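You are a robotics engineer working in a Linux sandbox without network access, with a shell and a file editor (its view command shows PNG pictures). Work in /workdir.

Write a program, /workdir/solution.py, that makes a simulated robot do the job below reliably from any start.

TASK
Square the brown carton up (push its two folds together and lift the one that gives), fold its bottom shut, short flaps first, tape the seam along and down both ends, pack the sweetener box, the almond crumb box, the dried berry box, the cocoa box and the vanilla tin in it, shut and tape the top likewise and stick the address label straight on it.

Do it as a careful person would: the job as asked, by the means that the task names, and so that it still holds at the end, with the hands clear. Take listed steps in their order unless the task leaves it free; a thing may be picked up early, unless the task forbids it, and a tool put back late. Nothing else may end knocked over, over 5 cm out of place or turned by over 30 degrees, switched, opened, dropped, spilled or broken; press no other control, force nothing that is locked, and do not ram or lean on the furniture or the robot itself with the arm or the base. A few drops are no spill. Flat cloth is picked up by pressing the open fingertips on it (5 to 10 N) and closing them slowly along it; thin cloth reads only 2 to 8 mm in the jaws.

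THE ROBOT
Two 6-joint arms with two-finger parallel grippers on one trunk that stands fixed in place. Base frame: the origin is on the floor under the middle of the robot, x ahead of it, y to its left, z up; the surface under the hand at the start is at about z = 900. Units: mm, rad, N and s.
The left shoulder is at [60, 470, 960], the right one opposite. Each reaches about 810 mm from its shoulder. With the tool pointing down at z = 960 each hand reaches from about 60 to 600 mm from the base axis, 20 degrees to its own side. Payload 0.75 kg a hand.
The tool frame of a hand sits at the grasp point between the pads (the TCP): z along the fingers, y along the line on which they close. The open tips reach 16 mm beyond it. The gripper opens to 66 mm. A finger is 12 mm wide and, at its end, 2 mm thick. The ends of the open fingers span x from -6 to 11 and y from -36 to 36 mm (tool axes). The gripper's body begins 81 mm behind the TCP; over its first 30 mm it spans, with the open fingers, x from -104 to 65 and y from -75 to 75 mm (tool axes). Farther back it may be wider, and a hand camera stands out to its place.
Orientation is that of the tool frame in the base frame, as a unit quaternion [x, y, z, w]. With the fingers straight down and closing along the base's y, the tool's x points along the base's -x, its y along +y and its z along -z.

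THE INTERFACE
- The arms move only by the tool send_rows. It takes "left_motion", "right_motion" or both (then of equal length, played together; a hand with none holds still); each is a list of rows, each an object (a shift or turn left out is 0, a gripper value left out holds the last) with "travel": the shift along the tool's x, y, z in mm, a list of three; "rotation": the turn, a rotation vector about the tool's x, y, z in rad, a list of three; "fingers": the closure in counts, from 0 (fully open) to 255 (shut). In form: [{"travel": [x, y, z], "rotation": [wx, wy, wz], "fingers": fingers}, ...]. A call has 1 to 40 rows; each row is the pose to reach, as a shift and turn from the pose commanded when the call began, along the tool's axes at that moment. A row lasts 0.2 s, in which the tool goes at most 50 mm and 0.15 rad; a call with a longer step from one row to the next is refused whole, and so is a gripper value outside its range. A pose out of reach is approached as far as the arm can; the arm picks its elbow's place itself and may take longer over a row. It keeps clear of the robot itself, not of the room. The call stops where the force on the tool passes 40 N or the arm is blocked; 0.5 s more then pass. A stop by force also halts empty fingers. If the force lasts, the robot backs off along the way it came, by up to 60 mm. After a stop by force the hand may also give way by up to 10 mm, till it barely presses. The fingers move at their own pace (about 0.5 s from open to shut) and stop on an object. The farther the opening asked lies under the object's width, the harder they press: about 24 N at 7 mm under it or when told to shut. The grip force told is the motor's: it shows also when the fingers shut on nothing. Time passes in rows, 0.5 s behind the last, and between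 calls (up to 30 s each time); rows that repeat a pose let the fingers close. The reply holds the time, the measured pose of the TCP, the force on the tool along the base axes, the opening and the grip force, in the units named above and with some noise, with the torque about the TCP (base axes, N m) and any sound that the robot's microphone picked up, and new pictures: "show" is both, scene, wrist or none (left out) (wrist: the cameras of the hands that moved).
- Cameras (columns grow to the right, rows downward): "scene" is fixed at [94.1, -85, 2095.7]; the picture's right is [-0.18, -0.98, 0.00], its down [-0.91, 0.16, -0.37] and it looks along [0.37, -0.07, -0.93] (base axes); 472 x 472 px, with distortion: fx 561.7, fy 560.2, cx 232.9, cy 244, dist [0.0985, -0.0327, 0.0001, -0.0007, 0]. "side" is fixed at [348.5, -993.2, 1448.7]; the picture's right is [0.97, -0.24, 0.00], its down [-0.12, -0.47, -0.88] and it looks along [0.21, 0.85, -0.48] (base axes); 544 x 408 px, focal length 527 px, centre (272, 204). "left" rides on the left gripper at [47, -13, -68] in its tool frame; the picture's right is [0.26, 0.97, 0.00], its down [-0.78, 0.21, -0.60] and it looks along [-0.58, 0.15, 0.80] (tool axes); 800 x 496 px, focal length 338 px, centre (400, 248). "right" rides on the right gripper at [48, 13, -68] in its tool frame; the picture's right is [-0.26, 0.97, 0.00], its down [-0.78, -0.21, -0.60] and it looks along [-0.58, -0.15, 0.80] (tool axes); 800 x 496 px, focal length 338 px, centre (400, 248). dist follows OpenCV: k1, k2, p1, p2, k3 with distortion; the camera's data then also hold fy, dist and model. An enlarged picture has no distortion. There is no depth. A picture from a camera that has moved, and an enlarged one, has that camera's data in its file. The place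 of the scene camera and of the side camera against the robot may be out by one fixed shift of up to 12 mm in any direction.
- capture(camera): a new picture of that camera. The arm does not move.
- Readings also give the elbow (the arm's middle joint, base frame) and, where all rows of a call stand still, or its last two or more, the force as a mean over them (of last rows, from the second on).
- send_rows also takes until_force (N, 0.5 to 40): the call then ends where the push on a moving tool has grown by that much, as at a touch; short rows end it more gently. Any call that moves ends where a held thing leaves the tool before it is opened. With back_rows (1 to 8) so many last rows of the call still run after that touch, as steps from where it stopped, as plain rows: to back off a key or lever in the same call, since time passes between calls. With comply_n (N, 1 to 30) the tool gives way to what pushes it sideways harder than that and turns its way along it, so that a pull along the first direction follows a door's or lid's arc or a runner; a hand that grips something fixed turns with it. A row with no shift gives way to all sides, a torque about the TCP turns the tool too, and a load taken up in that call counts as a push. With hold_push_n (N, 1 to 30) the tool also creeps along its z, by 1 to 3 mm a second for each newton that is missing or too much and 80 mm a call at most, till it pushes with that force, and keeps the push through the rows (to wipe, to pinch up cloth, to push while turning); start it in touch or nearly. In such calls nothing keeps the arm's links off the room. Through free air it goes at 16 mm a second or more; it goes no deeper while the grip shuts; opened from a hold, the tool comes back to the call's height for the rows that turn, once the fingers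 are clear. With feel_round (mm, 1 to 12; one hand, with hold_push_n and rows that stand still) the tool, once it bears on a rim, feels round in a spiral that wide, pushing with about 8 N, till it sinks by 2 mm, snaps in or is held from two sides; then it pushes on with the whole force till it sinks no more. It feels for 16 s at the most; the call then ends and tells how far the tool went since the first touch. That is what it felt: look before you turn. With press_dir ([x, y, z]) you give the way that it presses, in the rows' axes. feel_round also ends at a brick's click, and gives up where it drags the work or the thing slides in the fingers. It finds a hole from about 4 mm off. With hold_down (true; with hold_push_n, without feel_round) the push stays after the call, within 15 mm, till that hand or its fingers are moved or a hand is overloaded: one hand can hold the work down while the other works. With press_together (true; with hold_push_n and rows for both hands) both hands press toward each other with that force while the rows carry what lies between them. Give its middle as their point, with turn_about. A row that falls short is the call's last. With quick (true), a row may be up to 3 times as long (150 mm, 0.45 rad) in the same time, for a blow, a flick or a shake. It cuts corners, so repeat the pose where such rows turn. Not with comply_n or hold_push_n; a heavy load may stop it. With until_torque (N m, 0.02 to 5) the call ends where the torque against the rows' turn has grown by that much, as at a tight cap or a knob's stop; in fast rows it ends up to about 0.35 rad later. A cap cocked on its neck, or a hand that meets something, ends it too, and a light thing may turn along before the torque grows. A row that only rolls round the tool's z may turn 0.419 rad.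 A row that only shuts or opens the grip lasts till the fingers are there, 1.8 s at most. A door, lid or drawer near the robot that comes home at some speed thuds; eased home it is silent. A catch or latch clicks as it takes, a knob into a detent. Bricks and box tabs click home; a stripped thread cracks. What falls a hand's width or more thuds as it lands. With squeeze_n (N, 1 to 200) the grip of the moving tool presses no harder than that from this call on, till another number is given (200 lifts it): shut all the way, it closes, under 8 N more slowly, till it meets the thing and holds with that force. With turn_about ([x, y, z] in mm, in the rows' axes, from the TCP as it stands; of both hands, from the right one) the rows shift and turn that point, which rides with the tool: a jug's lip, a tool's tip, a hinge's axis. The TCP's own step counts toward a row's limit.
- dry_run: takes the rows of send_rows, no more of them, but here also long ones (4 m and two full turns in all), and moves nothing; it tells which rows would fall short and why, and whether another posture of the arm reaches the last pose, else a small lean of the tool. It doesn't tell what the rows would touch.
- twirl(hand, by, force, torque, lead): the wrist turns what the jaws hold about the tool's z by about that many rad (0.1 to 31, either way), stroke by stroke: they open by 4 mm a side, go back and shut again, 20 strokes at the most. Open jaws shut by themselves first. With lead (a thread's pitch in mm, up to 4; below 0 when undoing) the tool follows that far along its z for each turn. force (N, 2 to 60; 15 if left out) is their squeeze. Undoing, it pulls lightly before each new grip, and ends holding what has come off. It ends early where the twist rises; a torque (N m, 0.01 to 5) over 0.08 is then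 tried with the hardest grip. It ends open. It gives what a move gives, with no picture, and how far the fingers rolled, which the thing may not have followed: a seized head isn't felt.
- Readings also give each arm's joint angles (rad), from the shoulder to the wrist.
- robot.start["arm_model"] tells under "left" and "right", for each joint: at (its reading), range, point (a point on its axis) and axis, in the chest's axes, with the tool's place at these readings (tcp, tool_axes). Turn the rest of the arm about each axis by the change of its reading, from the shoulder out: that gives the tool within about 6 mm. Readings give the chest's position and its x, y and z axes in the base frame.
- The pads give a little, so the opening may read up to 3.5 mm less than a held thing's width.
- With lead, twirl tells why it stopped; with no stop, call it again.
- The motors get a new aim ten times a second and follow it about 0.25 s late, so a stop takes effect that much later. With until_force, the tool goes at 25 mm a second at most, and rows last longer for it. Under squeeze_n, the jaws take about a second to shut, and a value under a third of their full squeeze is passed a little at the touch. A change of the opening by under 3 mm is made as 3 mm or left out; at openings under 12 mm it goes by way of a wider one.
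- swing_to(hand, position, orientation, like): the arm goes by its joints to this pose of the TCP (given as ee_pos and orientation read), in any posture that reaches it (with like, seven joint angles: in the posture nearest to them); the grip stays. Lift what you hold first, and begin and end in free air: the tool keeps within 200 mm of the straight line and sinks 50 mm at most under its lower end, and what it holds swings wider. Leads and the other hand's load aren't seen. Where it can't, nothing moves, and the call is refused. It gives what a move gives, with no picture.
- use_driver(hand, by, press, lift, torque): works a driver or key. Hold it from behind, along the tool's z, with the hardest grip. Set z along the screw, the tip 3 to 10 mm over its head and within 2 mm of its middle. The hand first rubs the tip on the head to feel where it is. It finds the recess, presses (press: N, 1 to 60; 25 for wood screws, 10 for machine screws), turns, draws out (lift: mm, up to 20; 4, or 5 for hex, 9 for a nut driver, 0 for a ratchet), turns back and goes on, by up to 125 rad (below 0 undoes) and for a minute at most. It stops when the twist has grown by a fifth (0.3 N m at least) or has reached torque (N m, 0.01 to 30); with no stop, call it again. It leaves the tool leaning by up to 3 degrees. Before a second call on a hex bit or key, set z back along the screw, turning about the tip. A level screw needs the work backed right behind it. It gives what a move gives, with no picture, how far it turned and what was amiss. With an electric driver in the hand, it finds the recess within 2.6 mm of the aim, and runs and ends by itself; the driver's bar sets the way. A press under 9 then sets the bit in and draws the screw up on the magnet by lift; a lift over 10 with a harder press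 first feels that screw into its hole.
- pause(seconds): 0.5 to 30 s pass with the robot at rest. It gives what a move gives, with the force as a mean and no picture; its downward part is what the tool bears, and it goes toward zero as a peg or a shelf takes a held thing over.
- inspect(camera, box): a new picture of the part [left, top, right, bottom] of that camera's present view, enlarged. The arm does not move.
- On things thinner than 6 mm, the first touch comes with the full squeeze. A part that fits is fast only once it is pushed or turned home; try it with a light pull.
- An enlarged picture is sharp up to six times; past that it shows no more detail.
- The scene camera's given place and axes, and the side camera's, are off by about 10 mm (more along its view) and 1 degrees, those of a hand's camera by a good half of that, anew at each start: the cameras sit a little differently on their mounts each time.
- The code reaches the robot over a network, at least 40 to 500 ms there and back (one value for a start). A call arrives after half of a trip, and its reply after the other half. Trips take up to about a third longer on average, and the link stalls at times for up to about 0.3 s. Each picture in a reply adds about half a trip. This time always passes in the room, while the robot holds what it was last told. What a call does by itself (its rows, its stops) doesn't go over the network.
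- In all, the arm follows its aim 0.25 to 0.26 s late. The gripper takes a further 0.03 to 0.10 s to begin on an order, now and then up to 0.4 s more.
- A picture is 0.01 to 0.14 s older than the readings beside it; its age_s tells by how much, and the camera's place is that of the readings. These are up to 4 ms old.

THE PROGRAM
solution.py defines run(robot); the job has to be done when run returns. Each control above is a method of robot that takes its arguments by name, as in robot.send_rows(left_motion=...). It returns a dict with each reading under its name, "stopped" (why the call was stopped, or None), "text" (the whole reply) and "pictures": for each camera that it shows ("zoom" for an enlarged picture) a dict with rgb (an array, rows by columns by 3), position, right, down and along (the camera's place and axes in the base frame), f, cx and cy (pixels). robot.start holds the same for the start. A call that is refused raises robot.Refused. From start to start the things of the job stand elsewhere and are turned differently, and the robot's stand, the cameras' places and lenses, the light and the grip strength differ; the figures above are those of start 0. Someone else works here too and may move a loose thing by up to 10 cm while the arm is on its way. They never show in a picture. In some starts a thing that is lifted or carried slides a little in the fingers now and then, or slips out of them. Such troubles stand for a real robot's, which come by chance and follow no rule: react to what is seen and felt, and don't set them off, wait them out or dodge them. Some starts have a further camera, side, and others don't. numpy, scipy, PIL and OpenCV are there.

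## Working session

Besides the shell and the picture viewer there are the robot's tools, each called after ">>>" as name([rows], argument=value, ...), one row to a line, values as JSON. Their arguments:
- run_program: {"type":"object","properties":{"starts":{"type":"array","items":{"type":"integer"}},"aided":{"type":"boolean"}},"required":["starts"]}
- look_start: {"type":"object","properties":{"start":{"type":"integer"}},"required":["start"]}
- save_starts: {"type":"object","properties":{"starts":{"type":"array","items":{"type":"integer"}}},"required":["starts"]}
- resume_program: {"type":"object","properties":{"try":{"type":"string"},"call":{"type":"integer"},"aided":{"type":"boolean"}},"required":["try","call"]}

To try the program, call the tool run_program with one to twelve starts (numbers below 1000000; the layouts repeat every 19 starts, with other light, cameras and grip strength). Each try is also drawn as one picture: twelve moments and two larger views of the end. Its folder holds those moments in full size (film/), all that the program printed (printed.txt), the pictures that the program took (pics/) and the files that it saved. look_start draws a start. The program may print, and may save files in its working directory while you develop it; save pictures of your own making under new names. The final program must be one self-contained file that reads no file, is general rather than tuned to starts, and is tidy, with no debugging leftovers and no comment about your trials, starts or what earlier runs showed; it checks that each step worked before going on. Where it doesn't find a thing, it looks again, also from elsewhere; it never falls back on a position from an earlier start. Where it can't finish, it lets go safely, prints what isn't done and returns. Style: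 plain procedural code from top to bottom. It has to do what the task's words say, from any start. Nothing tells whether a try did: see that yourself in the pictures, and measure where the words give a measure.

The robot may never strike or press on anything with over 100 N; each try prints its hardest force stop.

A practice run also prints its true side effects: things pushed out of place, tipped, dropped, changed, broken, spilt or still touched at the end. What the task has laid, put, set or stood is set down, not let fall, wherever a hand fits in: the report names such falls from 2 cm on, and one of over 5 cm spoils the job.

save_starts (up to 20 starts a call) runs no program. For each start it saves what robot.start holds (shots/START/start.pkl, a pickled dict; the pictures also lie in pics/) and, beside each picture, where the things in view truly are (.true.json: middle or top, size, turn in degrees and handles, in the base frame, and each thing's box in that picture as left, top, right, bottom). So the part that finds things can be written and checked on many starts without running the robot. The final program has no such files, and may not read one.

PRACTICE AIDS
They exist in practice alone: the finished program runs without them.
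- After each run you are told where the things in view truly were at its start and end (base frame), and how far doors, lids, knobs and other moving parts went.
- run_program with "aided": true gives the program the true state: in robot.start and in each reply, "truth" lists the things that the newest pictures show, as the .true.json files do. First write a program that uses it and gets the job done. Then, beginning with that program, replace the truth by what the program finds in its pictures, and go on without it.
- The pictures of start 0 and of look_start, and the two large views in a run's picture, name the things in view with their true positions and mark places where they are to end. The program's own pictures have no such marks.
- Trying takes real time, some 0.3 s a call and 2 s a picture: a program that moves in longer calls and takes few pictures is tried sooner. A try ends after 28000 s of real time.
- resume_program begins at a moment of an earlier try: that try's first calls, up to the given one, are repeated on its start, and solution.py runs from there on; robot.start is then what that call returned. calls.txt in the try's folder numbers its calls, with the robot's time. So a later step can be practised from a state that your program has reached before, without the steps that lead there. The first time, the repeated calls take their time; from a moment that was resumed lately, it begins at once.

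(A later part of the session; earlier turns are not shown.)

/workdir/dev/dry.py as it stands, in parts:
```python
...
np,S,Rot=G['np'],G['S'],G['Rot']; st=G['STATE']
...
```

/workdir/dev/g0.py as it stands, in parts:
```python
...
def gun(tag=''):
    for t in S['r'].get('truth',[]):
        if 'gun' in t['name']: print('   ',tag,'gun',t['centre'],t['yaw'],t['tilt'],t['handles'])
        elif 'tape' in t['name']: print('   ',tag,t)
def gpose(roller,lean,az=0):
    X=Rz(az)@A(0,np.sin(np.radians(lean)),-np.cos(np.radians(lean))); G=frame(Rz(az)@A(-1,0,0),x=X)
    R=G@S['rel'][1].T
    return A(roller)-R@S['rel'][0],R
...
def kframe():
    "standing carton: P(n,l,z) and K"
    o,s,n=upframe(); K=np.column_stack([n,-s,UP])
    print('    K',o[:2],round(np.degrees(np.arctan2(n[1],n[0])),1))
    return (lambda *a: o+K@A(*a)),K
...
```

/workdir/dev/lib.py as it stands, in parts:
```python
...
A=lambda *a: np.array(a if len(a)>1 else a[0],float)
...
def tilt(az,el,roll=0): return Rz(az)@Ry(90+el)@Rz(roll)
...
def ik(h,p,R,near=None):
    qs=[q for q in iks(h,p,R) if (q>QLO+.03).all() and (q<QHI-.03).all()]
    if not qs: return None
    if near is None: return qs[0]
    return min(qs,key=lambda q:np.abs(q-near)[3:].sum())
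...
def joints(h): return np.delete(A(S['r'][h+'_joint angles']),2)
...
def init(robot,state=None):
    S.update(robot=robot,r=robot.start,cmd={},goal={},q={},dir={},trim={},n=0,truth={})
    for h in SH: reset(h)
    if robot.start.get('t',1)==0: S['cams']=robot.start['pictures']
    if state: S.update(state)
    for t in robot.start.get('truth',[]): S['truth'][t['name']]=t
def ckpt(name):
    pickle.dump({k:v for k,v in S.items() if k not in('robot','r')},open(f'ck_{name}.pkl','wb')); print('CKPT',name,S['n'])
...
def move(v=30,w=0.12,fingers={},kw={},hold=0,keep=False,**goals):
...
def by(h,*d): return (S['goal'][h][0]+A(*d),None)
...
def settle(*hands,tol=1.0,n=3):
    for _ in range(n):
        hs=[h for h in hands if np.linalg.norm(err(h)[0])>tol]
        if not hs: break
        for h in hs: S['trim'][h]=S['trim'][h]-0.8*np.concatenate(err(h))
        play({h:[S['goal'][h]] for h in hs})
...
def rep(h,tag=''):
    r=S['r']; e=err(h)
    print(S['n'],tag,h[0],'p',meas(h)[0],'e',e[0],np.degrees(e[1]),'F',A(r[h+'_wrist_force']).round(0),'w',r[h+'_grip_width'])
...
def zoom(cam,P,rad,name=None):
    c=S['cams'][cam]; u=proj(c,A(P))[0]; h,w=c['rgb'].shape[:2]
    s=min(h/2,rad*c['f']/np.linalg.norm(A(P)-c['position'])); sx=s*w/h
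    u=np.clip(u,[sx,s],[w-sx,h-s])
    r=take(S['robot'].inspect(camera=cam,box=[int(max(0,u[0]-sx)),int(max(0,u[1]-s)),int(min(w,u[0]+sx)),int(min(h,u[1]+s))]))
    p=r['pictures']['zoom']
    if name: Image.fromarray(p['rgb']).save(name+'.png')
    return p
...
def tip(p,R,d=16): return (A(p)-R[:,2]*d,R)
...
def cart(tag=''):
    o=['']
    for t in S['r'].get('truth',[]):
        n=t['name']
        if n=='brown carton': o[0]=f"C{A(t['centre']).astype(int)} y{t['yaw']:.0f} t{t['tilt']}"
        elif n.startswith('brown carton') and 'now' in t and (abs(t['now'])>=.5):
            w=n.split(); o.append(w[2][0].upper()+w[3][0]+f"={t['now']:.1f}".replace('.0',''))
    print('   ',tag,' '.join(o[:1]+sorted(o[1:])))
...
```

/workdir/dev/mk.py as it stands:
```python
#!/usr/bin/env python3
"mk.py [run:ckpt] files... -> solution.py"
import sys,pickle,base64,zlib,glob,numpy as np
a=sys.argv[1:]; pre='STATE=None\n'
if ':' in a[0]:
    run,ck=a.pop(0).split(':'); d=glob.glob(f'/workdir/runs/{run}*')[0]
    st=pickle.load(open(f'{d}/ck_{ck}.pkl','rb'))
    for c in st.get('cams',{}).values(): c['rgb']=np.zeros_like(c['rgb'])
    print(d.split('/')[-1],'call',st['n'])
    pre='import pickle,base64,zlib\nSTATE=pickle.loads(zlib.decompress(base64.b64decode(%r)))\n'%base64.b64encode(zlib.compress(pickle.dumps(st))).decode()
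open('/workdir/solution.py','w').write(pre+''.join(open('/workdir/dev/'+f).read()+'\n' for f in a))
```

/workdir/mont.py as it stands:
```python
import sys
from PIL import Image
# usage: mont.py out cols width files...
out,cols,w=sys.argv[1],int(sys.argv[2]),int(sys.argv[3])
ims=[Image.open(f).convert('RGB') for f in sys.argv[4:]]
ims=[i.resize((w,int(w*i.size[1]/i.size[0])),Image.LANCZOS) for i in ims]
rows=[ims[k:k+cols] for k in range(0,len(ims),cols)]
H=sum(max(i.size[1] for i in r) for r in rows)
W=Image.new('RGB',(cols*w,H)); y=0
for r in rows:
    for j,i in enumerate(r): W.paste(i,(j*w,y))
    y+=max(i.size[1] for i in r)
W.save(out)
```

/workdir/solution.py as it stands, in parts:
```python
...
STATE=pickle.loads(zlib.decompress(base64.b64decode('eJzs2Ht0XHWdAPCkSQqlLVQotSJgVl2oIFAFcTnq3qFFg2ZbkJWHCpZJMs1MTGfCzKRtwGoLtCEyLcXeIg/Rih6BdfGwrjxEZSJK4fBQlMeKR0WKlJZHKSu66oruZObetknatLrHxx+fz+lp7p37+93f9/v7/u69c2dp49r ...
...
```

```bash
cd /workdir/dev; cat > e17.py <<'E'
def run(robot):
    init(robot,STATE)
    P,K=kframe(); H=1070; psi=21
    move(left=by('left',0,0,60)); move(left=(A(330,250,1200),None)); cart('free')
    for l,dz in ((0,10),(20,12),(40,14),(60,16),(80,16)):
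        move(right=gpose(P(0,l,H+dz),0,psi),v=5,keep=True); rep('right',l)
    cart(); gun(); ckpt('end')
    zoom('side',P(0,0,H),150,'s0')
    move(right=gpose(P(0,80,H+50),0,psi),v=5,keep=True); rep('right'); cart(); gun()
    zoom('side',P(0,50,H),120,'s1')
    for le in (20,40,55,70):
        move(right=gpose(P(0,80,H+50),le,psi),v=10,keep=True); rep('right',le); cart()
    zoom('side',P(0,50,H),120,'s2')
E
./mk.py 044:mid lib.py g0.py g1.py e17.py; python3 dry.py | tail -5
```

```text
044_start16 call 191
dry ok 12 calls
```

>>> resume_program(try="044_start16", call=191, aided=true)

```text
start 16: the program ran to its end; ended at 631 s after 15 calls; force stops 0; side effects: parcel gun is still touched; picture: runs/045_start16/film.png
truly, at the start (base frame, mm): brown carton middle [475.0, -195.0, 902.0], turned -90.0 degrees; sweetener box middle [560.0, 120.0, 932.0], turned -90.0 degrees; brown carton inside top [432.0, -195.0, 976.0], turned -90.0 degrees; almond crumb box middle [560.0, 40.0, 932.0], turned -90.0 degrees; dried berry box middle [385.0, 175.0, 931.0], turned -90.0 degrees; cocoa box middle [385.0, 265.0, 931.0], turned -90.0 degrees; vanilla tin middle [400.0, 80.0, 934.0], turned -90.0 degrees; address label middle [521.0, 250.0, 989.0], turned -90.0 degrees; brown carton left bottom flap middle [393.0, -162.0, 908.0], turned to 0.0 degrees (shut 90.0, open 0.0); brown carton front bottom flap middle [389.0, -195.0, 902.0], turned to 0.0 degrees (shut 90.0, open 0.0); brown carton left wall middle [475.0, -162.0, 908.0], turned to 2.0 degrees (shut 90.0, open 0.0); brown carton back bottom flap middle [389.0, -340.0, 911.0], turned to 0.0 degrees (shut 90.0, open 0.0); brown carton left top flap middle [556.0, -162.0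, 908.0], turned to 0.0 degrees (shut 90.0, open 0.0); brown carton right bottom flap middle [393.0, -373.0, 904.0], turned to -0.0 degrees (shut 90.0, open 0.0); brown carton front top flap middle [560.0, -195.0, 902.0], turned to 0.0 degrees (shut 90.0, open 0.0); brown carton back wall middle [475.0, -340.0, 911.0], turned to 178.0 degrees (shut 90.0, open 0.0)
truly, at the end (base frame, mm): brown carton middle [309.0, -260.0, 1021.0], turned -69.0 degrees; sweetener box middle [560.0, 120.0, 932.0], turned -90.0 degrees; brown carton inside top [378.0, -233.0, 1064.0], turned -69.0 degrees; almond crumb box middle [560.0, 40.0, 932.0], turned -90.0 degrees; dried berry box middle [385.0, 175.0, 931.0], turned -90.0 degrees; cocoa box middle [385.0, 265.0, 931.0], turned -90.0 degrees; vanilla tin middle [400.0, 80.0, 934.0], turned -90.0 degrees; address label middle [521.0, 250.0, 989.0], turned -90.0 degrees; red tape gun middle [417.0, -307.0, 1148.0], turned 106.0 degrees; brown carton right bottom flap middle [405.0, -300.0, 1065.0], turned to 90.4 degrees (shut 90.0, open 0.0); brown carton right wall middle [417.0, -335.0, 1021.0], turned to 88.2 degrees (shut 90.0, open 0.0); brown carton back bottom flap middle [415.0, -224.0, 1069.0], turned to 90.2 degrees (shut 90.0, open 0.0); brown carton front bottom flap middle [343.0, -247.0, 1069.0], turned to 90.4 degrees (shut 90.0, open 0.0); brown carton back wall middle [449.0, -211.0, 1021.0], turned to 91.8 degrees (shut 90.0, open 0.0); brown carton left bottom flap middle [353.0, -170.0, 1065.0], turned to 91.0 degrees (shut 90.0, open 0.0); brown carton right top flap middle [416.0, -335.0, 940.0], turned to 0.7 degrees (shut 90.0, open 0.0)
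truly, parts that move: brown carton left bottom flap turns from 90 (shut) to 0 (open) degrees: 0 at the start, 0 to 91.1 on the way, 91 at the end; brown carton front bottom flap turns from 90 (shut) to 0 (open) degrees: 0 at the start, 0 to 90.4 on the way, 90.4 at the end; brown carton left wall turns from 90 (shut) to 0 (open) degrees: 2 at the start, 2 to 91 on the way, 88.2 at the end; brown carton back bottom flap turns from 90 (shut) to 0 (open) degrees: 0 at the start, 0 to 90.3 on the way, 90.2 at the end; brown carton left top flap turns from 90 (shut) to 0 (open) degrees: 0 at the start, -0.9 to 0 on the way, -0.8 at the end; brown carton right bottom flap turns from 90 (shut) to 0 (open) degrees: -0 at the start, -0 to 90.4 on the way, 90.4 at the end; brown carton front top flap turns from 90 (shut) to 0 (open) degrees: 0 at the start, 0 to 0 on the way, 0 at the end; brown carton back wall turns from 90 (shut) to 0 (open) degrees: 178 at the start, 89 to 178 on the way, 91.8 at the end
    K [ 378.5 -235.5] 19.2
    free C[ 308 -260 1021] y-69 t90 Bb=90.3 Bw=91.8 Fb=90.4 Lb=91.1 Lw=88.2 Rb=90.3 Rw=88.2
  SOUND heard rip
194 0 r p [ 395.3 -263.9 1282.1] e [-1.8 -3.6  7.3] [ 0.4 -1.4 -0.5] F [-2. -5. -3.] w 21.7
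  SOUND heard rip
195 20 r p [ 388.4 -244.4 1282.3] e [-2.1 -3.   5.5] [ 0.1 -1.2 -0.4] F [-4. -6. -8.] w 21.7
196 40 r p [ 384.3 -224.8 1282.3] e [ 0.3 -2.3  3.5] [-0.2 -0.7 -0.2] F [ -3.  -6. -10.] w 21.7
197 60 r p [ 376.3 -205.1 1282.4] e [-1.1 -1.5  1.6] [-0.6 -0.3 -0.1] F [ -3.  -7. -15.] w 21.7
198 80 r p [ 370.3 -185.9 1282.3] e [-0.6 -1.2  1.5] [-0.6 -0.7 -0.3] F [ -4.  -6. -10.] w 21.7
     C[ 308 -260 1021] y-69 t90 Bb=90.2 Bw=91.8 Fb=90.3 Lb=91 Lw=88.2 Rb=90.1 Rw=88.2
     gun [376.0, -211.0, 1227.0] -12.0 93 [[362.0, -194.0, 1320.0]]
CKPT end 198
200  r p [ 369.3 -184.9 1315.2] e [-1.6 -0.2  0.4] [-0.6 -0.3 -0.1] F [ -6.  -8. -17.] w 21.7
     C[ 308 -260 1021] y-69 t90 Bb=90.2 Bw=91.8 Fb=90.3 Lb=91 Lw=88.2 Rb=90 Rw=88.2
     gun [375.0, -210.0, 1260.0] -14.0 93 [[361.0, -193.0, 1352.0]]
202 20 r p [ 394.6 -245.4 1289.3] e [ 0.5 -0.2 -3.6] [-0.9 -0.1 -0.3] F [7. 6. 5.] w 21.7
     C[ 308 -260 1021] y-69 t90 Bb=90.2 Bw=91.8 Fb=90.3 Lb=91 Lw=88.2 Rb=90 Rw=88.2
203 40 r p [ 413.2 -295.9 1248.4] e [-0.  -0.8 -1.7] [-0.8 -0.2 -0.1] F [8. 3. 3.] w 21.7
     C[ 308 -260 1021] y-69 t90 Bb=90.2 Bw=91.8 Fb=90.3 Lb=91 Lw=88.2 Rb=90 Rw=88.2
204 55 r p [ 423.2 -324.6 1206.9] e [-0.3 -2.8 -0.4] [-0.7 -0.6 -0.1] F [1. 1. 0.] w 21.7
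     C[ 308 -260 1021] y-69 t90 Bb=90.2 Bw=91.8 Fb=90.3 Lb=91 Rb=90 Rt=0.7 Rw=88.2
205 70 r p [ 432.4 -345.7 1178.9] e [ 3.  -8.4 20.3] [ 2.2 -2.4 -2.1] F [ 3. -4. 14.] w 21.8
     C[ 309 -260 1021] y-69 t90 Bb=90.2 Bw=91.8 Fb=90.4 Lb=91 Rb=90.3 Rt=0.7 Rw=88.2
```

```bash
cd /workdir; cat runs/045_start16/printed.txt; python3 mont.py pics/m.png 3 600 runs/045_start16/s0.png runs/045_start16/s1.png runs/045_start16/s2.png
```

```text
    K [ 378.5 -235.5] 19.2
    free C[ 308 -260 1021] y-69 t90 Bb=90.3 Bw=91.8 Fb=90.4 Lb=91.1 Lw=88.2 Rb=90.3 Rw=88.2
  SOUND heard rip
194 0 r p [ 395.3 -263.9 1282.1] e [-1.8 -3.6  7.3] [ 0.4 -1.4 -0.5] F [-2. -5. -3.] w 21.7
  SOUND heard rip
195 20 r p [ 388.4 -244.4 1282.3] e [-2.1 -3.   5.5] [ 0.1 -1.2 -0.4] F [-4. -6. -8.] w 21.7
196 40 r p [ 384.3 -224.8 1282.3] e [ 0.3 -2.3  3.5] [-0.2 -0.7 -0.2] F [ -3.  -6. -10.] w 21.7
197 60 r p [ 376.3 -205.1 1282.4] e [-1.1 -1.5  1.6] [-0.6 -0.3 -0.1] F [ -3.  -7. -15.] w 21.7
198 80 r p [ 370.3 -185.9 1282.3] e [-0.6 -1.2  1.5] [-0.6 -0.7 -0.3] F [ -4.  -6. -10.] w 21.7
     C[ 308 -260 1021] y-69 t90 Bb=90.2 Bw=91.8 Fb=90.3 Lb=91 Lw=88.2 Rb=90.1 Rw=88.2
     gun [376.0, -211.0, 1227.0] -12.0 93 [[362.0, -194.0, 1320.0]]
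CKPT end 198
200  r p [ 369.3 -184.9 1315.2] e [-1.6 -0.2  0.4] [-0.6 -0.3 -0.1] F [ -6.  -8. -17.] w 21.7
     C[ 308 -260 1021] y-69 t90 Bb=90.2 Bw=91.8 Fb=90.3 Lb=91 Lw=88.2 Rb=90 Rw=88.2
     gun [375.0, -210.0, 1260.0] -14.0 93 [[361.0, -193.0, 1352.0]]
202 20 r p [ 394.6 -245.4 1289.3] e [ 0.5 -0.2 -3.6] [-0.9 -0.1 -0.3] F [7. 6. 5.] w 21.7
     C[ 308 -260 1021] y-69 t90 Bb=90.2 Bw=91.8 Fb=90.3 Lb=91 Lw=88.2 Rb=90 Rw=88.2
203 40 r p [ 413.2 -295.9 1248.4] e [-0.  -0.8 -1.7] [-0.8 -0.2 -0.1] F [8. 3. 3.] w 21.7
     C[ 308 -260 1021] y-69 t90 Bb=90.2 Bw=91.8 Fb=90.3 Lb=91 Lw=88.2 Rb=90 Rw=88.2
204 55 r p [ 423.2 -324.6 1206.9] e [-0.3 -2.8 -0.4] [-0.7 -0.6 -0.1] F [1. 1. 0.] w 21.7
     C[ 308 -260 1021] y-69 t90 Bb=90.2 Bw=91.8 Fb=90.3 Lb=91 Rb=90 Rt=0.7 Rw=88.2
205 70 r p [ 432.4 -345.7 1178.9] e [ 3.  -8.4 20.3] [ 2.2 -2.4 -2.1] F [ 3. -4. 14.] w 21.8
     C[ 309 -260 1021] y-69 t90 Bb=90.2 Bw=91.8 Fb=90.4 Lb=91 Rb=90.3 Rt=0.7 Rw=88.2
```

View /workdir/pics/m.png

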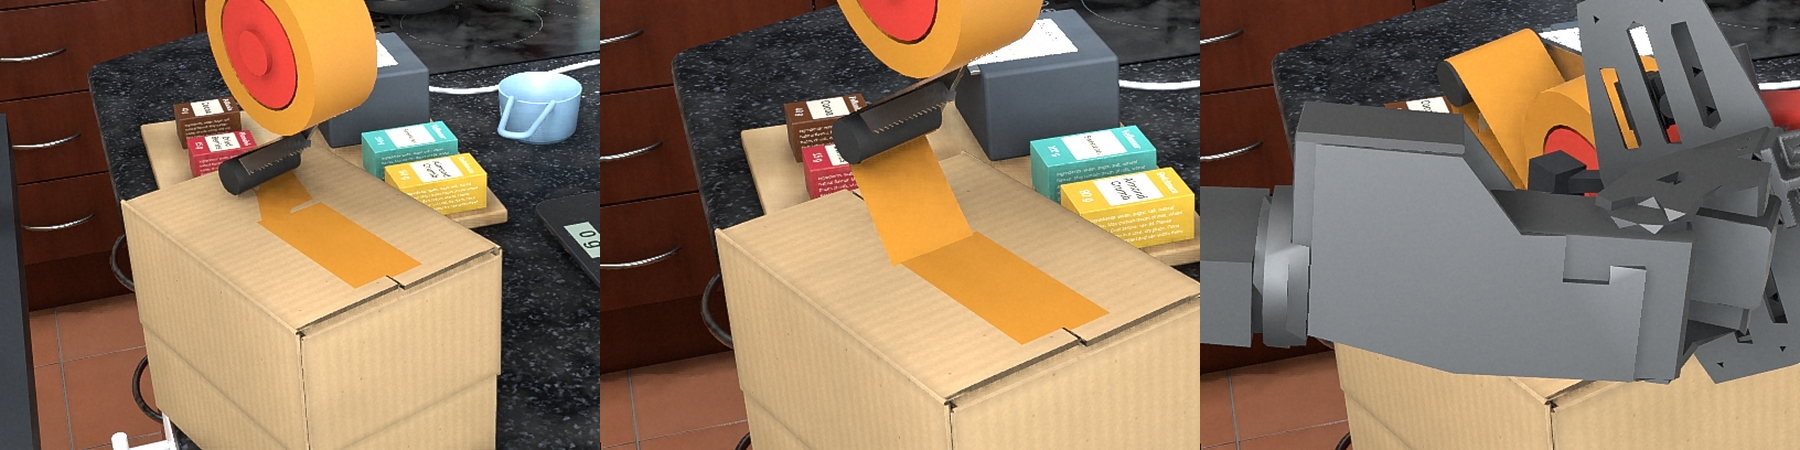

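```bash
cd /workdir/dev; cat > e18.py <<'E'
def run(robot):
    init(robot,STATE)
    P,K=kframe(); H=1070; psi=21
    move(right=gpose(P(0,80,H+25),0,psi),v=8); move(right=gpose(P(0,30,H+25),0,psi),v=8)
    for l,dz in ((30,8),(50,8),(70,8),(90,8),(100,8)):
        move(right=gpose(P(0,l,H+dz),0,psi),v=5,keep=True); rep('right',l)
    ckpt('edge'); zoom('side',P(0,60,H),100,'s0')
    for l,dz,le in ((100,8,20),(100,8,35),(115,10,35),(125,8,35),(125,0,35),(125,-8,35)):
        move(right=gpose(P(0,l,H+dz),le,psi),v=6,keep=True); rep('right',(l,dz,le))
    zoom('side',P(0,60,H),100,'s1')
    for dz in (30,70,120,170):
        move(right=gpose(P(0,125,H+dz),35,psi),v=15,keep=True); rep('right',dz); cart()
    zoom('side',P(0,60,H+60),150,'s2')
E
./mk.py 045:end lib.py g0.py g1.py e18.py; python3 dry.py | tail -5
```

```text
045_start16 call 198
dry ok 17 calls
```

>>> resume_program(try="045_start16", call=198, aided=true)

```text
start 16: the program ran to its end; ended at 650 s after 20 calls; force stops 0; side effects: parcel gun is still touched; picture: runs/046_start16/film.png
truly, at the start (base frame, mm): brown carton middle [475.0, -195.0, 902.0], turned -90.0 degrees; sweetener box middle [560.0, 120.0, 932.0], turned -90.0 degrees; brown carton inside top [432.0, -195.0, 976.0], turned -90.0 degrees; almond crumb box middle [560.0, 40.0, 932.0], turned -90.0 degrees; dried berry box middle [385.0, 175.0, 931.0], turned -90.0 degrees; cocoa box middle [385.0, 265.0, 931.0], turned -90.0 degrees; vanilla tin middle [400.0, 80.0, 934.0], turned -90.0 degrees; address label middle [521.0, 250.0, 989.0], turned -90.0 degrees; brown carton left bottom flap middle [393.0, -162.0, 908.0], turned to 0.0 degrees (shut 90.0, open 0.0); brown carton front bottom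 flap middle [389.0, -195.0, 902.0], turned to 0.0 degrees (shut 90.0, open 0.0); brown carton left wall middle [475.0, -162.0, 908.0], turned to 2.0 degrees (shut 90.0, open 0.0); brown carton back bottom flap middle [389.0, -340.0, 911.0], turned to 0.0 degrees (shut 90.0, open 0.0); brown carton left top flap middle [556.0, -162.0, 908.0], turned to 0.0 degrees (shut 90.0, open 0.0); brown carton right bottom flap middle [393.0, -373.0, 904.0], turned to -0.0 degrees (shut 90.0, open 0.0); brown carton front top flap middle [560.0, -195.0, 902.0], turned to 0.0 degrees (shut 90.0, open 0.0); brown carton back wall middle [475.0, -340.0, 911.0], turned to 178.0 degrees (shut 90.0, open 0.0)
truly, at the end (base frame, mm): brown carton middle [307.0, -261.0, 1021.0], turned -69.0 degrees; sweetener box middle [560.0, 120.0, 932.0], turned -90.0 degrees; brown carton inside top [377.0, -235.0, 1064.0], turned -69.0 degrees; almond crumb box middle [560.0, 40.0, 932.0], turned -90.0 degrees; dried berry box middle [385.0, 175.0, 931.0], turned -90.0 degrees; cocoa box middle [385.0, 265.0, 931.0], turned -90.0 degrees; vanilla tin middle [400.0, 80.0, 934.0], turned -90.0 degrees; address label middle [521.0, 250.0, 989.0], turned -90.0 degrees; red tape gun middle [386.0, -232.0, 1326.0], turned 109.0 degrees; brown carton back bottom flap middle [413.0, -226.0, 1070.0], turned to 90.1 degrees (shut 90.0, open 0.0); brown carton front bottom flap middle [342.0, -248.0, 1069.0], turned to 90.3 degrees (shut 90.0, open 0.0); brown carton right bottom flap middle [403.0, -302.0, 1066.0], turned to 90.1 degrees (shut 90.0, open 0.0); brown carton left bottom flap middle [352.0, -172.0, 1065.0], turned to 90.9 degrees (shut 90.0, open 0.0); label feeder middle [547.0, 250.0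, 951.0], turned -90.0 degrees; pastry board middle [470.0, 165.0, 907.0], turned -90.0 degrees; brown carton back wall middle [448.0, -213.0, 1021.0], turned to 91.8 degrees (shut 90.0, open 0.0)
truly, parts that move: brown carton left bottom flap turns from 90 (shut) to 0 (open) degrees: 0 at the start, 0 to 91.1 on the way, 90.9 at the end; brown carton front bottom flap turns from 90 (shut) to 0 (open) degrees: 0 at the start, 0 to 90.4 on the way, 90.3 at the end; brown carton left wall turns from 90 (shut) to 0 (open) degrees: 2 at the start, 2 to 88.2 on the way, 88.2 at the end; brown carton back bottom flap turns from 90 (shut) to 0 (open) degrees: 0 at the start, 0 to 90.3 on the way, 90.1 at the end; brown carton left top flap turns from 90 (shut) to 0 (open) degrees: 0 at the start, -0.8 to 0 on the way, -0.8 at the end; brown carton right bottom flap turns from 90 (shut) to 0 (open) degrees: -0 at the start, -0 to 90.3 on the way, 90.1 at the end; brown carton front top flap turns from 90 (shut) to 0 (open) degrees: 0 at the start, 0 to 0 on the way, 0 at the end; brown carton back wall turns from 90 (shut) to 0 (open) degrees: 178 at the start, 91.8 to 178 on the way, 91.8 at the end
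    K [ 378.5 -235.5] 19.2
  SOUND heard rip
201 30 r p [ 384.3 -235.3 1282.1] e [-3.  -3.4  9.3] [ 0.8 -1.2 -0.4] F [ 4.  5. 11.] w 21.7
  SOUND heard rip
202 50 r p [ 380.7 -218.3 1282.3] e [-0.  -5.3  9.5] [ 0.3 -1.4 -0.6] F [-2. -6. -4.] w 21.7
  SOUND heard rip
203 70 r p [ 373.8 -199.3 1282.3] e [-0.3 -5.1  9.5] [ 0.5 -1.3 -0.4] F [-3. -6. -4.] w 21.7
  SOUND heard rip
204 90 r p [ 367.  -181.4 1282. ] e [-0.6 -6.1  9.2] [ 0.4 -1.6 -0.4] F [-2. -7. -3.] w 21.7
205 100 r p [ 364.  -170.6 1282.1] e [-0.3 -4.8  9.3] [ 0.3 -1.4 -0.5] F [-4. -8. -4.] w 21.7
CKPT edge 205
  SOUND heard rip, rip
207 (100, 8, 20) r p [ 384.5 -227.4 1258.9] e [-3.  -1.1  8. ] [ 0.8 -0.8 -0.6] F [4. 4. 9.] w 21.7
208 (100, 8, 35) r p [ 400.6 -265.5 1225.8] e [-1.8 -0.4  5.3] [ 0.7 -0.3 -0.6] F [6. 3. 5.] w 21.7
209 (115, 10, 35) r p [ 395.  -252.8 1224.6] e [-2.5 -1.9  2.1] [-0.1 -0.5 -0.1] F [-3. -3. -8.] w 21.7
210 (125, 8, 35) r p [ 391.7 -244.3 1224.8] e [-2.5 -2.8  4.3] [-0.3 -0.7  0. ] F [ 1. -1. -0.] w 21.7
  SOUND heard snap
211 (125, 0, 35) r p [ 391.9 -242.3 1220.3] e [-2.3 -0.8  7.8] [ 0.7 -0.4 -0.3] F [6. 1. 6.] w 21.7
212 (125, -8, 35) r p [ 390.7 -242.7 1219.3] e [-3.5 -1.2 14.8] [ 1.5 -1.4 -0.6] F [4. 1. 9.] w 21.8
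214 30 r p [ 393.4 -242.1 1239.1] e [-0.8 -0.6 -3.4] [-0.5 -0.1  0.1] F [ -6.  -3. -12.] w 21.7
     C[ 307 -261 1021] y-69 t90 Bb=90.1 Bw=91.8 Fb=90.3 Lb=90.9 Lw=88.2 Rb=90.1 Rw=88.2
215 70 r p [ 394.5 -242.5 1278.5] e [ 0.3 -1.  -4. ] [-0.5 -0.  -0.1] F [ -5.  -4. -12.] w 21.7
     C[ 307 -261 1021] y-69 t90 Bb=90.1 Bw=91.8 Fb=90.3 Lb=90.9 Lw=88.2 Rb=90.1 Rw=88.2
216 120 r p [ 394.1 -240.8 1329.8] e [-0.1  0.7 -2.7] [-0.6 -0.   0.2] F [ -7.  -2. -15.] w 21.7
     C[ 307 -261 1021] y-69 t90 Bb=90.1 Bw=91.8 Fb=90.3 Lb=90.9 Lw=88.2 Rb=90.1 Rw=88.2
217 170 r p [ 396.1 -239.8 1381.5] e [ 1.9  1.7 -1. ] [-0.7  0.2  0.3] F [ -6.  -3. -16.] w 21.7
     C[ 307 -261 1021] y-69 t90 Bb=90.1 Bw=91.8 Fb=90.3 Lb=90.9 Rb=90.1
```

```bash
cd /workdir; python3 mont.py pics/m.png 3 600 runs/046_start16/s0.png runs/046_start16/s1.png runs/046_start16/s2.png
```

```text
(no output)
```

View /workdir/pics/m.png

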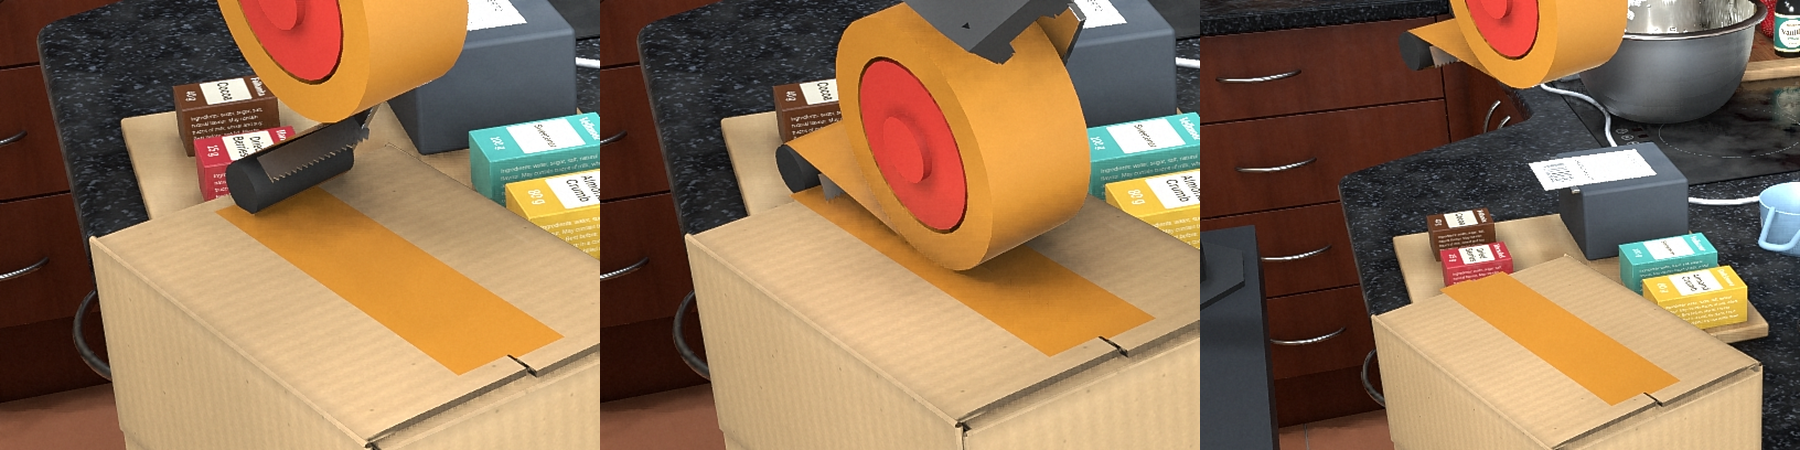

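```bash
cd /workdir
cat dev/fit_sag.py; find runs -name "*.pkl" | grep -v ck_ | head; cat dev/hm.py; cat dev/dry.py; cat dev/sim.py
```

```text
exec(open('/workdir/dev/lib0.py').read())
np.set_printoptions(precision=4)
E=[];Gs=[];Ds=[];Id=[]
for ri,run in enumerate(['009_start16','009_start25']):
    log=pickle.load(open(f'/workdir/runs/{run}/log.pkl','rb'))
    for h in SH:
        qc=A([l[h][0] for l in log]); qm=A([l[h][1] for l in log])
        G=[]
        for q in qc:
            p,R,el,w=fk(h,q); u=A(np.cos(q[0]*SGN[h]),np.sin(q[0]*SGN[h]),0)
            F=unit(w-el); ax5=R@Rz_(-SGN[h]*q[5])[:,1]; tz=np.cross(R[:,2],[0,0,-1])
            G.append([(el-SH[h])@u/300,(w-el)@u/300,R[:,2]@u,tz@F*SGN[h],tz@ax5,np.cross(R[:,0],[0,0,-1])@R[:,2]*SGN[h]])
        E.append(qm-qc);Gs.append(G);Ds.append(np.diff(qm,axis=0,prepend=qm[:1]));Id+= [len(E)]*len(qc)
e=np.vstack(E);G=np.vstack(Gs);D=np.vstack(Ds);Id=A(Id)
for j in range(6):
    d=D[:,j]; m=np.abs(d)>0.004
    cols={0:[],1:[0,1,2],2:[1,2],3:[3],4:[4],5:[5]}[j]
    X=np.column_stack([np.sign(d)]+[G[:,c] for c in cols])
    k=np.linalg.lstsq(X[m],e[m,j],rcond=None)[0]
    print('  j',j,k,'res %.4f'%np.std((X@k-e[:,j])[m]))
    r=(e[:,j]-X[:,1:]@k[1:])*np.sign(d)
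    print('     ',[(b,round(1000*r[(abs(d)>=a)&(abs(d)<b)].mean(),1),round(1000*r[(abs(d)>=a)&(abs(d)<b)].std(),1)) for a,b in [(.002,.01),(.01,.03),(.03,.1),(.1,.3),(.3,3)]].__repr__().replace('np.float64',''))
runs/006_start16/grip.pkl
runs/009_start16/log.pkl
runs/009_start25/log.pkl
"hand model as boxes; clearance to sampled points"
def handsdf(h,p,R,pts,w=0):
    q=(pts-p)@R; out={}
    def bx(c,hs): d=np.abs(q-c)-hs; return (np.linalg.norm(np.maximum(d,0),axis=1)+np.minimum(d.max(1),0)).min()
    out['rail']=bx(A(0,0,-93),A(22,75,15)); out['cam']=min(bx(A(55,15*SGN[h],-76),A(14,14,14)),bx(A(40,10*SGN[h],-95),A(25,20,14)))
    out['d405']=bx(A(-80,0,-119),A(25,22,21)); out['wrist']=bx(A(0,0,-170),A(35,35,62))
    d=np.clip(16-q[:,2],0,68); e=np.column_stack([(np.abs(q[:,0])-6-d*.34)*.94,(np.abs(q[:,1])-w/2-2-d*.36)*.94,q[:,2]-16,-78-q[:,2]])
    out['finger']=(np.linalg.norm(np.maximum(e,0),axis=1)+np.minimum(e.max(1),0)).min()
    return {k:round(v) for k,v in out.items()}
def panel(o,a,b,n=30):
    u,v=np.meshgrid(np.linspace(0,1,n),np.linspace(0,1,15)); return A(o)+np.outer(u.ravel(),a)+np.outer(v.ravel(),b)
def flap(side,th,H=0):
    t=np.radians(th)
    if side in 'nf': s=1 if side=='f' else -1; return panel((s*72.5,-102,H+4),(0,204,0),(-s*72*np.sin(t),0,72*np.cos(t)),60)
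    s=1 if side=='l' else -1; return panel((-69,s*105,H),(138,0,0),(0,-s*72*np.sin(t),72*np.cos(t)),40)
"dry check of ../solution.py from its embedded STATE: perfect tracking, static truth"
import os,sys,io,contextlib
src=open('/workdir/solution.py').read(); G={}; exec(compile(src,'solution.py','exec'),G)
np,S,Rot=G['np'],G['S'],G['Rot']; st=G['STATE']
st['dry']=True
os.chdir('/tmp')
class R:
    def read(s,g=None,q=None):
        g=g or S['goal']; q=q or S['q']; r={'text':'','t':1,'truth':[]}
        for h in('left','right'):
            r[h+'_ee_pos']=g[h][0].tolist(); r[h+'_orientation']=Rot.from_matrix(g[h][1]).as_quat().tolist()
            r[h+'_joint angles']=np.insert(q[h],2,0).tolist(); r[h+'_wrist_force']=[0,0,0]; r[h+'_grip_width']=0
        return r
    def send_rows(s,**k): return s.read()
    def pause(s,**k): return s.read()
    def swing_to(s,hand,position,orientation,like):
        q=dict(S['q']); q[hand]=np.delete(like,2); g=dict(S['goal']); g[hand]=G['fk'](hand,q[hand])[:2]; return s.read(g,q)
r=R(); r.start=r.read(st['goal'],st['q'])
G['zoom']=G['shot']=lambda *a,**k: None
def touch(h,d,far,step=4): G['move'](**{h:G['by'](h,G['unit'](d)*far/2)}); return True
G['touch']=touch
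import traceback
try:
    with contextlib.redirect_stdout(io.StringIO()): G['run'](r)
    print('dry ok',S['n']-st['n'],'calls')
except Exception as e:
    tb=traceback.extract_tb(e.__traceback__); L=src.split('\n')
    for f in tb[1:-3] if isinstance(e,ValueError) else tb[1:]: print(f.name,':',L[f.lineno-1].strip()[:150] if f.filename=='solution.py' else f.line)
    print(repr(e)[:300])
"dry check of a solution.py against a kinematic stand-in: sim.py start"
import sys,pickle,json,numpy as np,runpy,os
from scipy.spatial.transform import Rotation as Rot
os.makedirs('/tmp/dry',exist_ok=True); os.chdir('/tmp/dry')
g=runpy.run_path('/workdir/solution.py')
st=pickle.load(open(f'/workdir/shots/{sys.argv[1]}/start.pkl','rb'))
tr={}
for c in ('scene','side'):
    t=json.load(open(f'/workdir/shots/{sys.argv[1]}/pics/000_{c}.true.json'))
    for x in (t if isinstance(t,list) else t['things']): tr[x['name']]=x
st['truth']=list(tr.values())
class R:
    start=st
    class Refused(Exception): pass
    def rd(s):
        S=g['run'].__globals__['S']; r={'text':'','stopped':None,'truth':[]}
        for h in('left','right'):
            p,Rm=S['goal'][h]; r[h+'_ee_pos']=p; r[h+'_orientation']=Rot.from_matrix(Rm).as_quat(); r[h+'_joint angles']=np.insert(S['q'][h],2,0)
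        return r
    def send_rows(s,**k): return s.rd()
    def swing_to(s,**k): return s.rd()
    def pause(s,**k): return s.rd()
    def capture(s,camera): return {'pictures':{camera:st['pictures'][camera]}}
    def inspect(s,camera,box): return {'pictures':{'zoom':st['pictures'][camera]}}
G=g['run'].__globals__
G['touch']=lambda *a,**k: True
G['rep']=G['cart']=lambda *a,**k: None
g['run'](R()); print('dry ok')
```

```bash
cd /workdir/dev; cat > e19.py <<'E'
LOG=[]
def log(h):
    r=S['r']; LOG.append((h,ik(h,*S['cmd'][h],joints(h)),joints(h),A(r[h+'_wrist_force']),A(r[h+'_wrist_torque']),S['dir'][h].copy(),S['n']))
def run(robot):
    init(robot,STATE)
    P,K=kframe(); H=1070; psi=21
    for l,dz,le in ((100,10,35),(125,8,35),(125,-8,35),(125,50,35),(0,60,0),(-150,60,0)):
        move(right=gpose(P(0,l,H+dz),le,psi),v=15,keep=True); log('right')
    RL=K@tilt(-90,37,0)
    move(left=tip(P(0,85,H+55),RL),fingers={'left':0},v=25); settle('left')
    move(left=tip(P(0,85,H-5),RL),v=8); log('left')
    for k in range(4): move(left=by('left',0,0,-10),keep=True); rep('left'); log('left')
    move(right=gpose(P(0,-135,H-70),0,psi),v=15); settle('right'); cart(); ckpt('wall')
    for l in (-115,-108,-101,-94,-87,-80):
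        r=move(right=gpose(P(0,l,H-70),0,psi),v=4,keep=True); rep('right',l); log('right'); log('left'); cart()
        if r.get('heard'): break
    zoom('side',P(0,-100,H-30),100,'s0')
    for z in (-60,-50,-40,-30,-20,-10):
        move(right=gpose(P(0,l,H+z),0,psi),v=4,keep=True); rep('right',z); log('right')
    cart(); zoom('side',P(0,-100,H-30),100,'s1')
    pickle.dump(LOG,open('log.pkl','wb'))
E
./mk.py 046:edge lib.py g0.py g1.py e19.py; python3 dry.py | tail -5
```

```text
046_start16 call 205
run : move(right=gpose(P(0,l,H+dz),le,psi),v=15,keep=True); log('right')
log : r=S['r']; LOG.append((h,ik(h,*S['cmd'][h],joints(h)),joints(h),A(r[h+'_wrist_force']),A(r[h+'_wrist_torque']),S['dir'][h].copy(),S['n']))
KeyError('right_wrist_torque')
```

>>> resume_program(try="046_start16", call=205, aided=true)

```text
start 16: the program ran to its end; ended at 679 s after 30 calls; force stops 0; side effects: parcel back bottom is still touched; parcel gun is still touched; picture: runs/047_start16/film.png
truly, at the start (base frame, mm): brown carton middle [475.0, -195.0, 902.0], turned -90.0 degrees; sweetener box middle [560.0, 120.0, 932.0], turned -90.0 degrees; brown carton inside top [432.0, -195.0, 976.0], turned -90.0 degrees; almond crumb box middle [560.0, 40.0, 932.0], turned -90.0 degrees; dried berry box middle [385.0, 175.0, 931.0], turned -90.0 degrees; cocoa box middle [385.0, 265.0, 931.0], turned -90.0 degrees; vanilla tin middle [400.0, 80.0, 934.0], turned -90.0 degrees; address label middle [521.0, 250.0, 989.0], turned -90.0 degrees; brown carton left bottom flap middle [393.0, -162.0, 908.0], turned to 0.0 degrees (shut 90.0, open 0.0); brown carton front bottom flap middle [389.0, -195.0, 902.0], turned to 0.0 degrees (shut 90.0, open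 0.0); brown carton left wall middle [475.0, -162.0, 908.0], turned to 2.0 degrees (shut 90.0, open 0.0); brown carton back bottom flap middle [389.0, -340.0, 911.0], turned to 0.0 degrees (shut 90.0, open 0.0); brown carton left top flap middle [556.0, -162.0, 908.0], turned to 0.0 degrees (shut 90.0, open 0.0); brown carton right bottom flap middle [393.0, -373.0, 904.0], turned to -0.0 degrees (shut 90.0, open 0.0); brown carton front top flap middle [560.0, -195.0, 902.0], turned to 0.0 degrees (shut 90.0, open 0.0); brown carton back wall middle [475.0, -340.0, 911.0], turned to 178.0 degrees (shut 90.0, open 0.0)
truly, at the end (base frame, mm): brown carton middle [303.0, -252.0, 1027.0], turned -69.0 degrees; sweetener box middle [560.0, 120.0, 932.0], turned -90.0 degrees; brown carton inside top [372.0, -223.0, 1069.0], turned -69.0 degrees; almond crumb box middle [560.0, 40.0, 932.0], turned -90.0 degrees; dried berry box middle [385.0, 175.0, 931.0], turned -90.0 degrees; cocoa box middle [385.0, 265.0, 931.0], turned -90.0 degrees; vanilla tin middle [400.0, 80.0, 934.0], turned -90.0 degrees; address label middle [521.0, 250.0, 989.0], turned -90.0 degrees; brown carton left bottom flap middle [347.0, -160.0, 1066.0], turned to 90.9 degrees (shut 90.0, open 0.0); brown carton left wall middle [336.0, -128.0, 1020.0], turned to 88.2 degrees (shut 90.0, open 0.0); red tape gun middle [430.0, -371.0, 1201.0], turned -52.0 degrees; brown carton front bottom flap middle [336.0, -236.0, 1075.0], turned to 90.1 degrees (shut 90.0, open 0.0); brown carton back bottom flap middle [408.0, -214.0, 1075.0], turned to 90.3 degrees (shut 90.0, open 0.0); brown carton back wall middle [444.0, -203.0, 1028.0], turned to 91.8 degrees (shut 90.0, open 0.0); brown carton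 left top flap middle [338.0, -132.0, 939.0], turned to -0.8 degrees (shut 90.0, open 0.0); brown carton right bottom flap middle [398.0, -290.0, 1076.0], turned to 90.0 degrees (shut 90.0, open 0.0)
truly, parts that move: brown carton left bottom flap turns from 90 (shut) to 0 (open) degrees: 0 at the start, 0 to 91 on the way, 90.9 at the end; brown carton front bottom flap turns from 90 (shut) to 0 (open) degrees: 0 at the start, 0 to 90.4 on the way, 90.1 at the end; brown carton left wall turns from 90 (shut) to 0 (open) degrees: 2 at the start, 2 to 88.2 on the way, 88.2 at the end; brown carton back bottom flap turns from 90 (shut) to 0 (open) degrees: 0 at the start, 0 to 90.3 on the way, 90.3 at the end; brown carton left top flap turns from 90 (shut) to 0 (open) degrees: 0 at the start, -0.8 to 0 on the way, -0.8 at the end; brown carton right bottom flap turns from 90 (shut) to 0 (open) degrees: -0 at the start, -0 to 90.1 on the way, 90 at the end; brown carton front top flap turns from 90 (shut) to 0 (open) degrees: 0 at the start, 0 to 0 on the way, 0 at the end; brown carton back wall turns from 90 (shut) to 0 (open) degrees: 178 at the start, 91.8 to 178 on the way, 91.8 at the end
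    K [ 378.5 -235.5] 19.2
  SOUND heard rip, rip
  SOUND heard snap
215  l p [ 346.  -144.4 1084.5] e [-0.4 -1.3 19.9] [-1.8 -1.6 -0.1] F [  6. -10.  10.] w 65.9
216  l p [ 346.3 -144.6 1084. ] e [-0.1 -1.5 29.4] [-2.8 -2.2 -0.1] F [ 6. -9. 11.] w 65.9
217  l p [ 345.9 -145.4 1083.4] e [-0.5 -2.3 38.8] [-3.9 -2.9 -0.1] F [ 4. -8. 14.] w 65.9
218  l p [ 346.5 -146.4 1083.2] e [ 0.1 -3.3 48.6] [-5.  -3.4 -0.1] F [ 2. -5. 17.] w 65.9
     C[ 307 -260 1021] y-69 t90 Bb=90.3 Bw=91.8 Fb=90.2 Lb=90.9 Lt=-0.8 Lw=88.2 Rb=90
CKPT wall 221
222 -115 r p [ 435.6 -372.1 1196.1] e [ 0.7 -3.2  1.3] [-0.6 -0.4 -0.4] F [ 8. -1.  1.] w 21.7
     C[ 307 -260 1021] y-69 t90 Bb=90.3 Bw=91.8 Fb=90.2 Lb=90.9 Lt=-0.8 Lw=88.2 Rb=90
223 -108 r p [ 434.9 -368.7 1196. ] e [ 2.3 -6.4  1.2] [-1.1 -0.6 -0.6] F [10. -2.  3.] w 21.7
     C[ 307 -260 1021] y-69 t90 Bb=90.3 Bw=91.8 Fb=90.2 Lb=90.9 Lt=-0.8 Lw=88.2 Rb=90
224 -101 r p [ 433.7 -364.9 1196.1] e [ 3.4 -9.2  1.3] [-1.5 -0.9 -0.7] F [ 9. -4.  3.] w 21.7
     C[ 307 -260 1021] y-69 t90 Bb=90.3 Bw=91.8 Fb=90.2 Lb=90.9 Lt=-0.8 Lw=88.2 Rb=90
225 -94 r p [ 432.9 -361.5 1195.7] e [  4.9 -12.4   0.9] [-1.9 -1.  -1. ] F [ 8. -3.  1.] w 21.7
     C[ 307 -259 1022] y-69 t90 Bb=90.3 Bw=91.8 Fb=90.2 Lb=90.9 Lt=-0.8 Lw=88.2 Rb=90
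226 -87 r p [ 430.2 -356.4 1196.8] e [  4.5 -13.9   2. ] [-2.1 -1.1 -1.2] F [10. -4.  3.] w 21.8
     C[ 306 -258 1023] y-69 t90 Bb=90.3 Bw=91.8 Fb=90.2 Lb=90.9 Lt=-0.8 Lw=88.2 Rb=90
227 -80 r p [ 428.5 -351.4 1197. ] e [  5.1 -15.6   2.2] [-2.4 -1.3 -1.3] F [ 8. -5.  2.] w 22.0
     C[ 306 -257 1023] y-69 t90 Bb=90.3 Bw=91.8 Fb=90.2 Lb=90.9 Lt=-0.8 Lw=88.2 Rb=90
229 -60 r p [ 427.8 -349.  1204.1] e [  4.4 -13.2  -0.7] [-2.4 -0.8 -1. ] F [ -4.  -8. -12.] w 22.1
230 -50 r p [ 427.2 -348.8 1215.1] e [  3.8 -13.    0.3] [-2.3 -0.8 -0.9] F [ -5.  -7. -12.] w 22.1
231 -40 r p [ 426.8 -348.1 1226.1] e [  3.4 -12.3   1.3] [-2.2 -0.8 -0.9] F [ -5.  -7. -12.] w 22.1
232 -30 r p [ 427.2 -347.2 1235.4] e [  3.8 -11.4   0.6] [-2.1 -0.7 -0.9] F [ -4.  -7. -13.] w 22.1
233 -20 r p [ 426.5 -346.7 1245.2] e [  3.1 -10.9   0.4] [-2.  -0.6 -0.8] F [ -5.  -7. -14.] w 22.1
234 -10 r p [ 427.1 -346.2 1255.4] e [  3.7 -10.4   0.6] [-1.9 -0.6 -0.9] F [ -5.  -6. -13.] w 22.1
     C[ 303 -252 1027] y-69 t90 Bb=90.3 Bw=91.8 Fb=90.1 Lb=90.9 Lt=-0.8 Lw=88.2 Rb=90
```

```bash
cd /workdir; head -22 runs/047_start16/printed.txt; python3 mont.py pics/m.png 2 600 runs/047_start16/s0.png runs/047_start16/s1.png
```

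```text
    K [ 378.5 -235.5] 19.2
  SOUND heard rip, rip
  SOUND heard snap
215  l p [ 346.  -144.4 1084.5] e [-0.4 -1.3 19.9] [-1.8 -1.6 -0.1] F [  6. -10.  10.] w 65.9
216  l p [ 346.3 -144.6 1084. ] e [-0.1 -1.5 29.4] [-2.8 -2.2 -0.1] F [ 6. -9. 11.] w 65.9
217  l p [ 345.9 -145.4 1083.4] e [-0.5 -2.3 38.8] [-3.9 -2.9 -0.1] F [ 4. -8. 14.] w 65.9
218  l p [ 346.5 -146.4 1083.2] e [ 0.1 -3.3 48.6] [-5.  -3.4 -0.1] F [ 2. -5. 17.] w 65.9
     C[ 307 -260 1021] y-69 t90 Bb=90.3 Bw=91.8 Fb=90.2 Lb=90.9 Lt=-0.8 Lw=88.2 Rb=90
CKPT wall 221
222 -115 r p [ 435.6 -372.1 1196.1] e [ 0.7 -3.2  1.3] [-0.6 -0.4 -0.4] F [ 8. -1.  1.] w 21.7
     C[ 307 -260 1021] y-69 t90 Bb=90.3 Bw=91.8 Fb=90.2 Lb=90.9 Lt=-0.8 Lw=88.2 Rb=90
223 -108 r p [ 434.9 -368.7 1196. ] e [ 2.3 -6.4  1.2] [-1.1 -0.6 -0.6] F [10. -2.  3.] w 21.7
     C[ 307 -260 1021] y-69 t90 Bb=90.3 Bw=91.8 Fb=90.2 Lb=90.9 Lt=-0.8 Lw=88.2 Rb=90
224 -101 r p [ 433.7 -364.9 1196.1] e [ 3.4 -9.2  1.3] [-1.5 -0.9 -0.7] F [ 9. -4.  3.] w 21.7
     C[ 307 -260 1021] y-69 t90 Bb=90.3 Bw=91.8 Fb=90.2 Lb=90.9 Lt=-0.8 Lw=88.2 Rb=90
225 -94 r p [ 432.9 -361.5 1195.7] e [  4.9 -12.4   0.9] [-1.9 -1.  -1. ] F [ 8. -3.  1.] w 21.7
     C[ 307 -259 1022] y-69 t90 Bb=90.3 Bw=91.8 Fb=90.2 Lb=90.9 Lt=-0.8 Lw=88.2 Rb=90
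226 -87 r p [ 430.2 -356.4 1196.8] e [  4.5 -13.9   2. ] [-2.1 -1.1 -1.2] F [10. -4.  3.] w 21.8
     C[ 306 -258 1023] y-69 t90 Bb=90.3 Bw=91.8 Fb=90.2 Lb=90.9 Lt=-0.8 Lw=88.2 Rb=90
227 -80 r p [ 428.5 -351.4 1197. ] e [  5.1 -15.6   2.2] [-2.4 -1.3 -1.3] F [ 8. -5.  2.] w 22.0
     C[ 306 -257 1023] y-69 t90 Bb=90.3 Bw=91.8 Fb=90.2 Lb=90.9 Lt=-0.8 Lw=88.2 Rb=90
229 -60 r p [ 427.8 -349.  1204.1] e [  4.4 -13.2  -0.7] [-2.4 -0.8 -1. ] F [ -4.  -8. -12.] w 22.1
```

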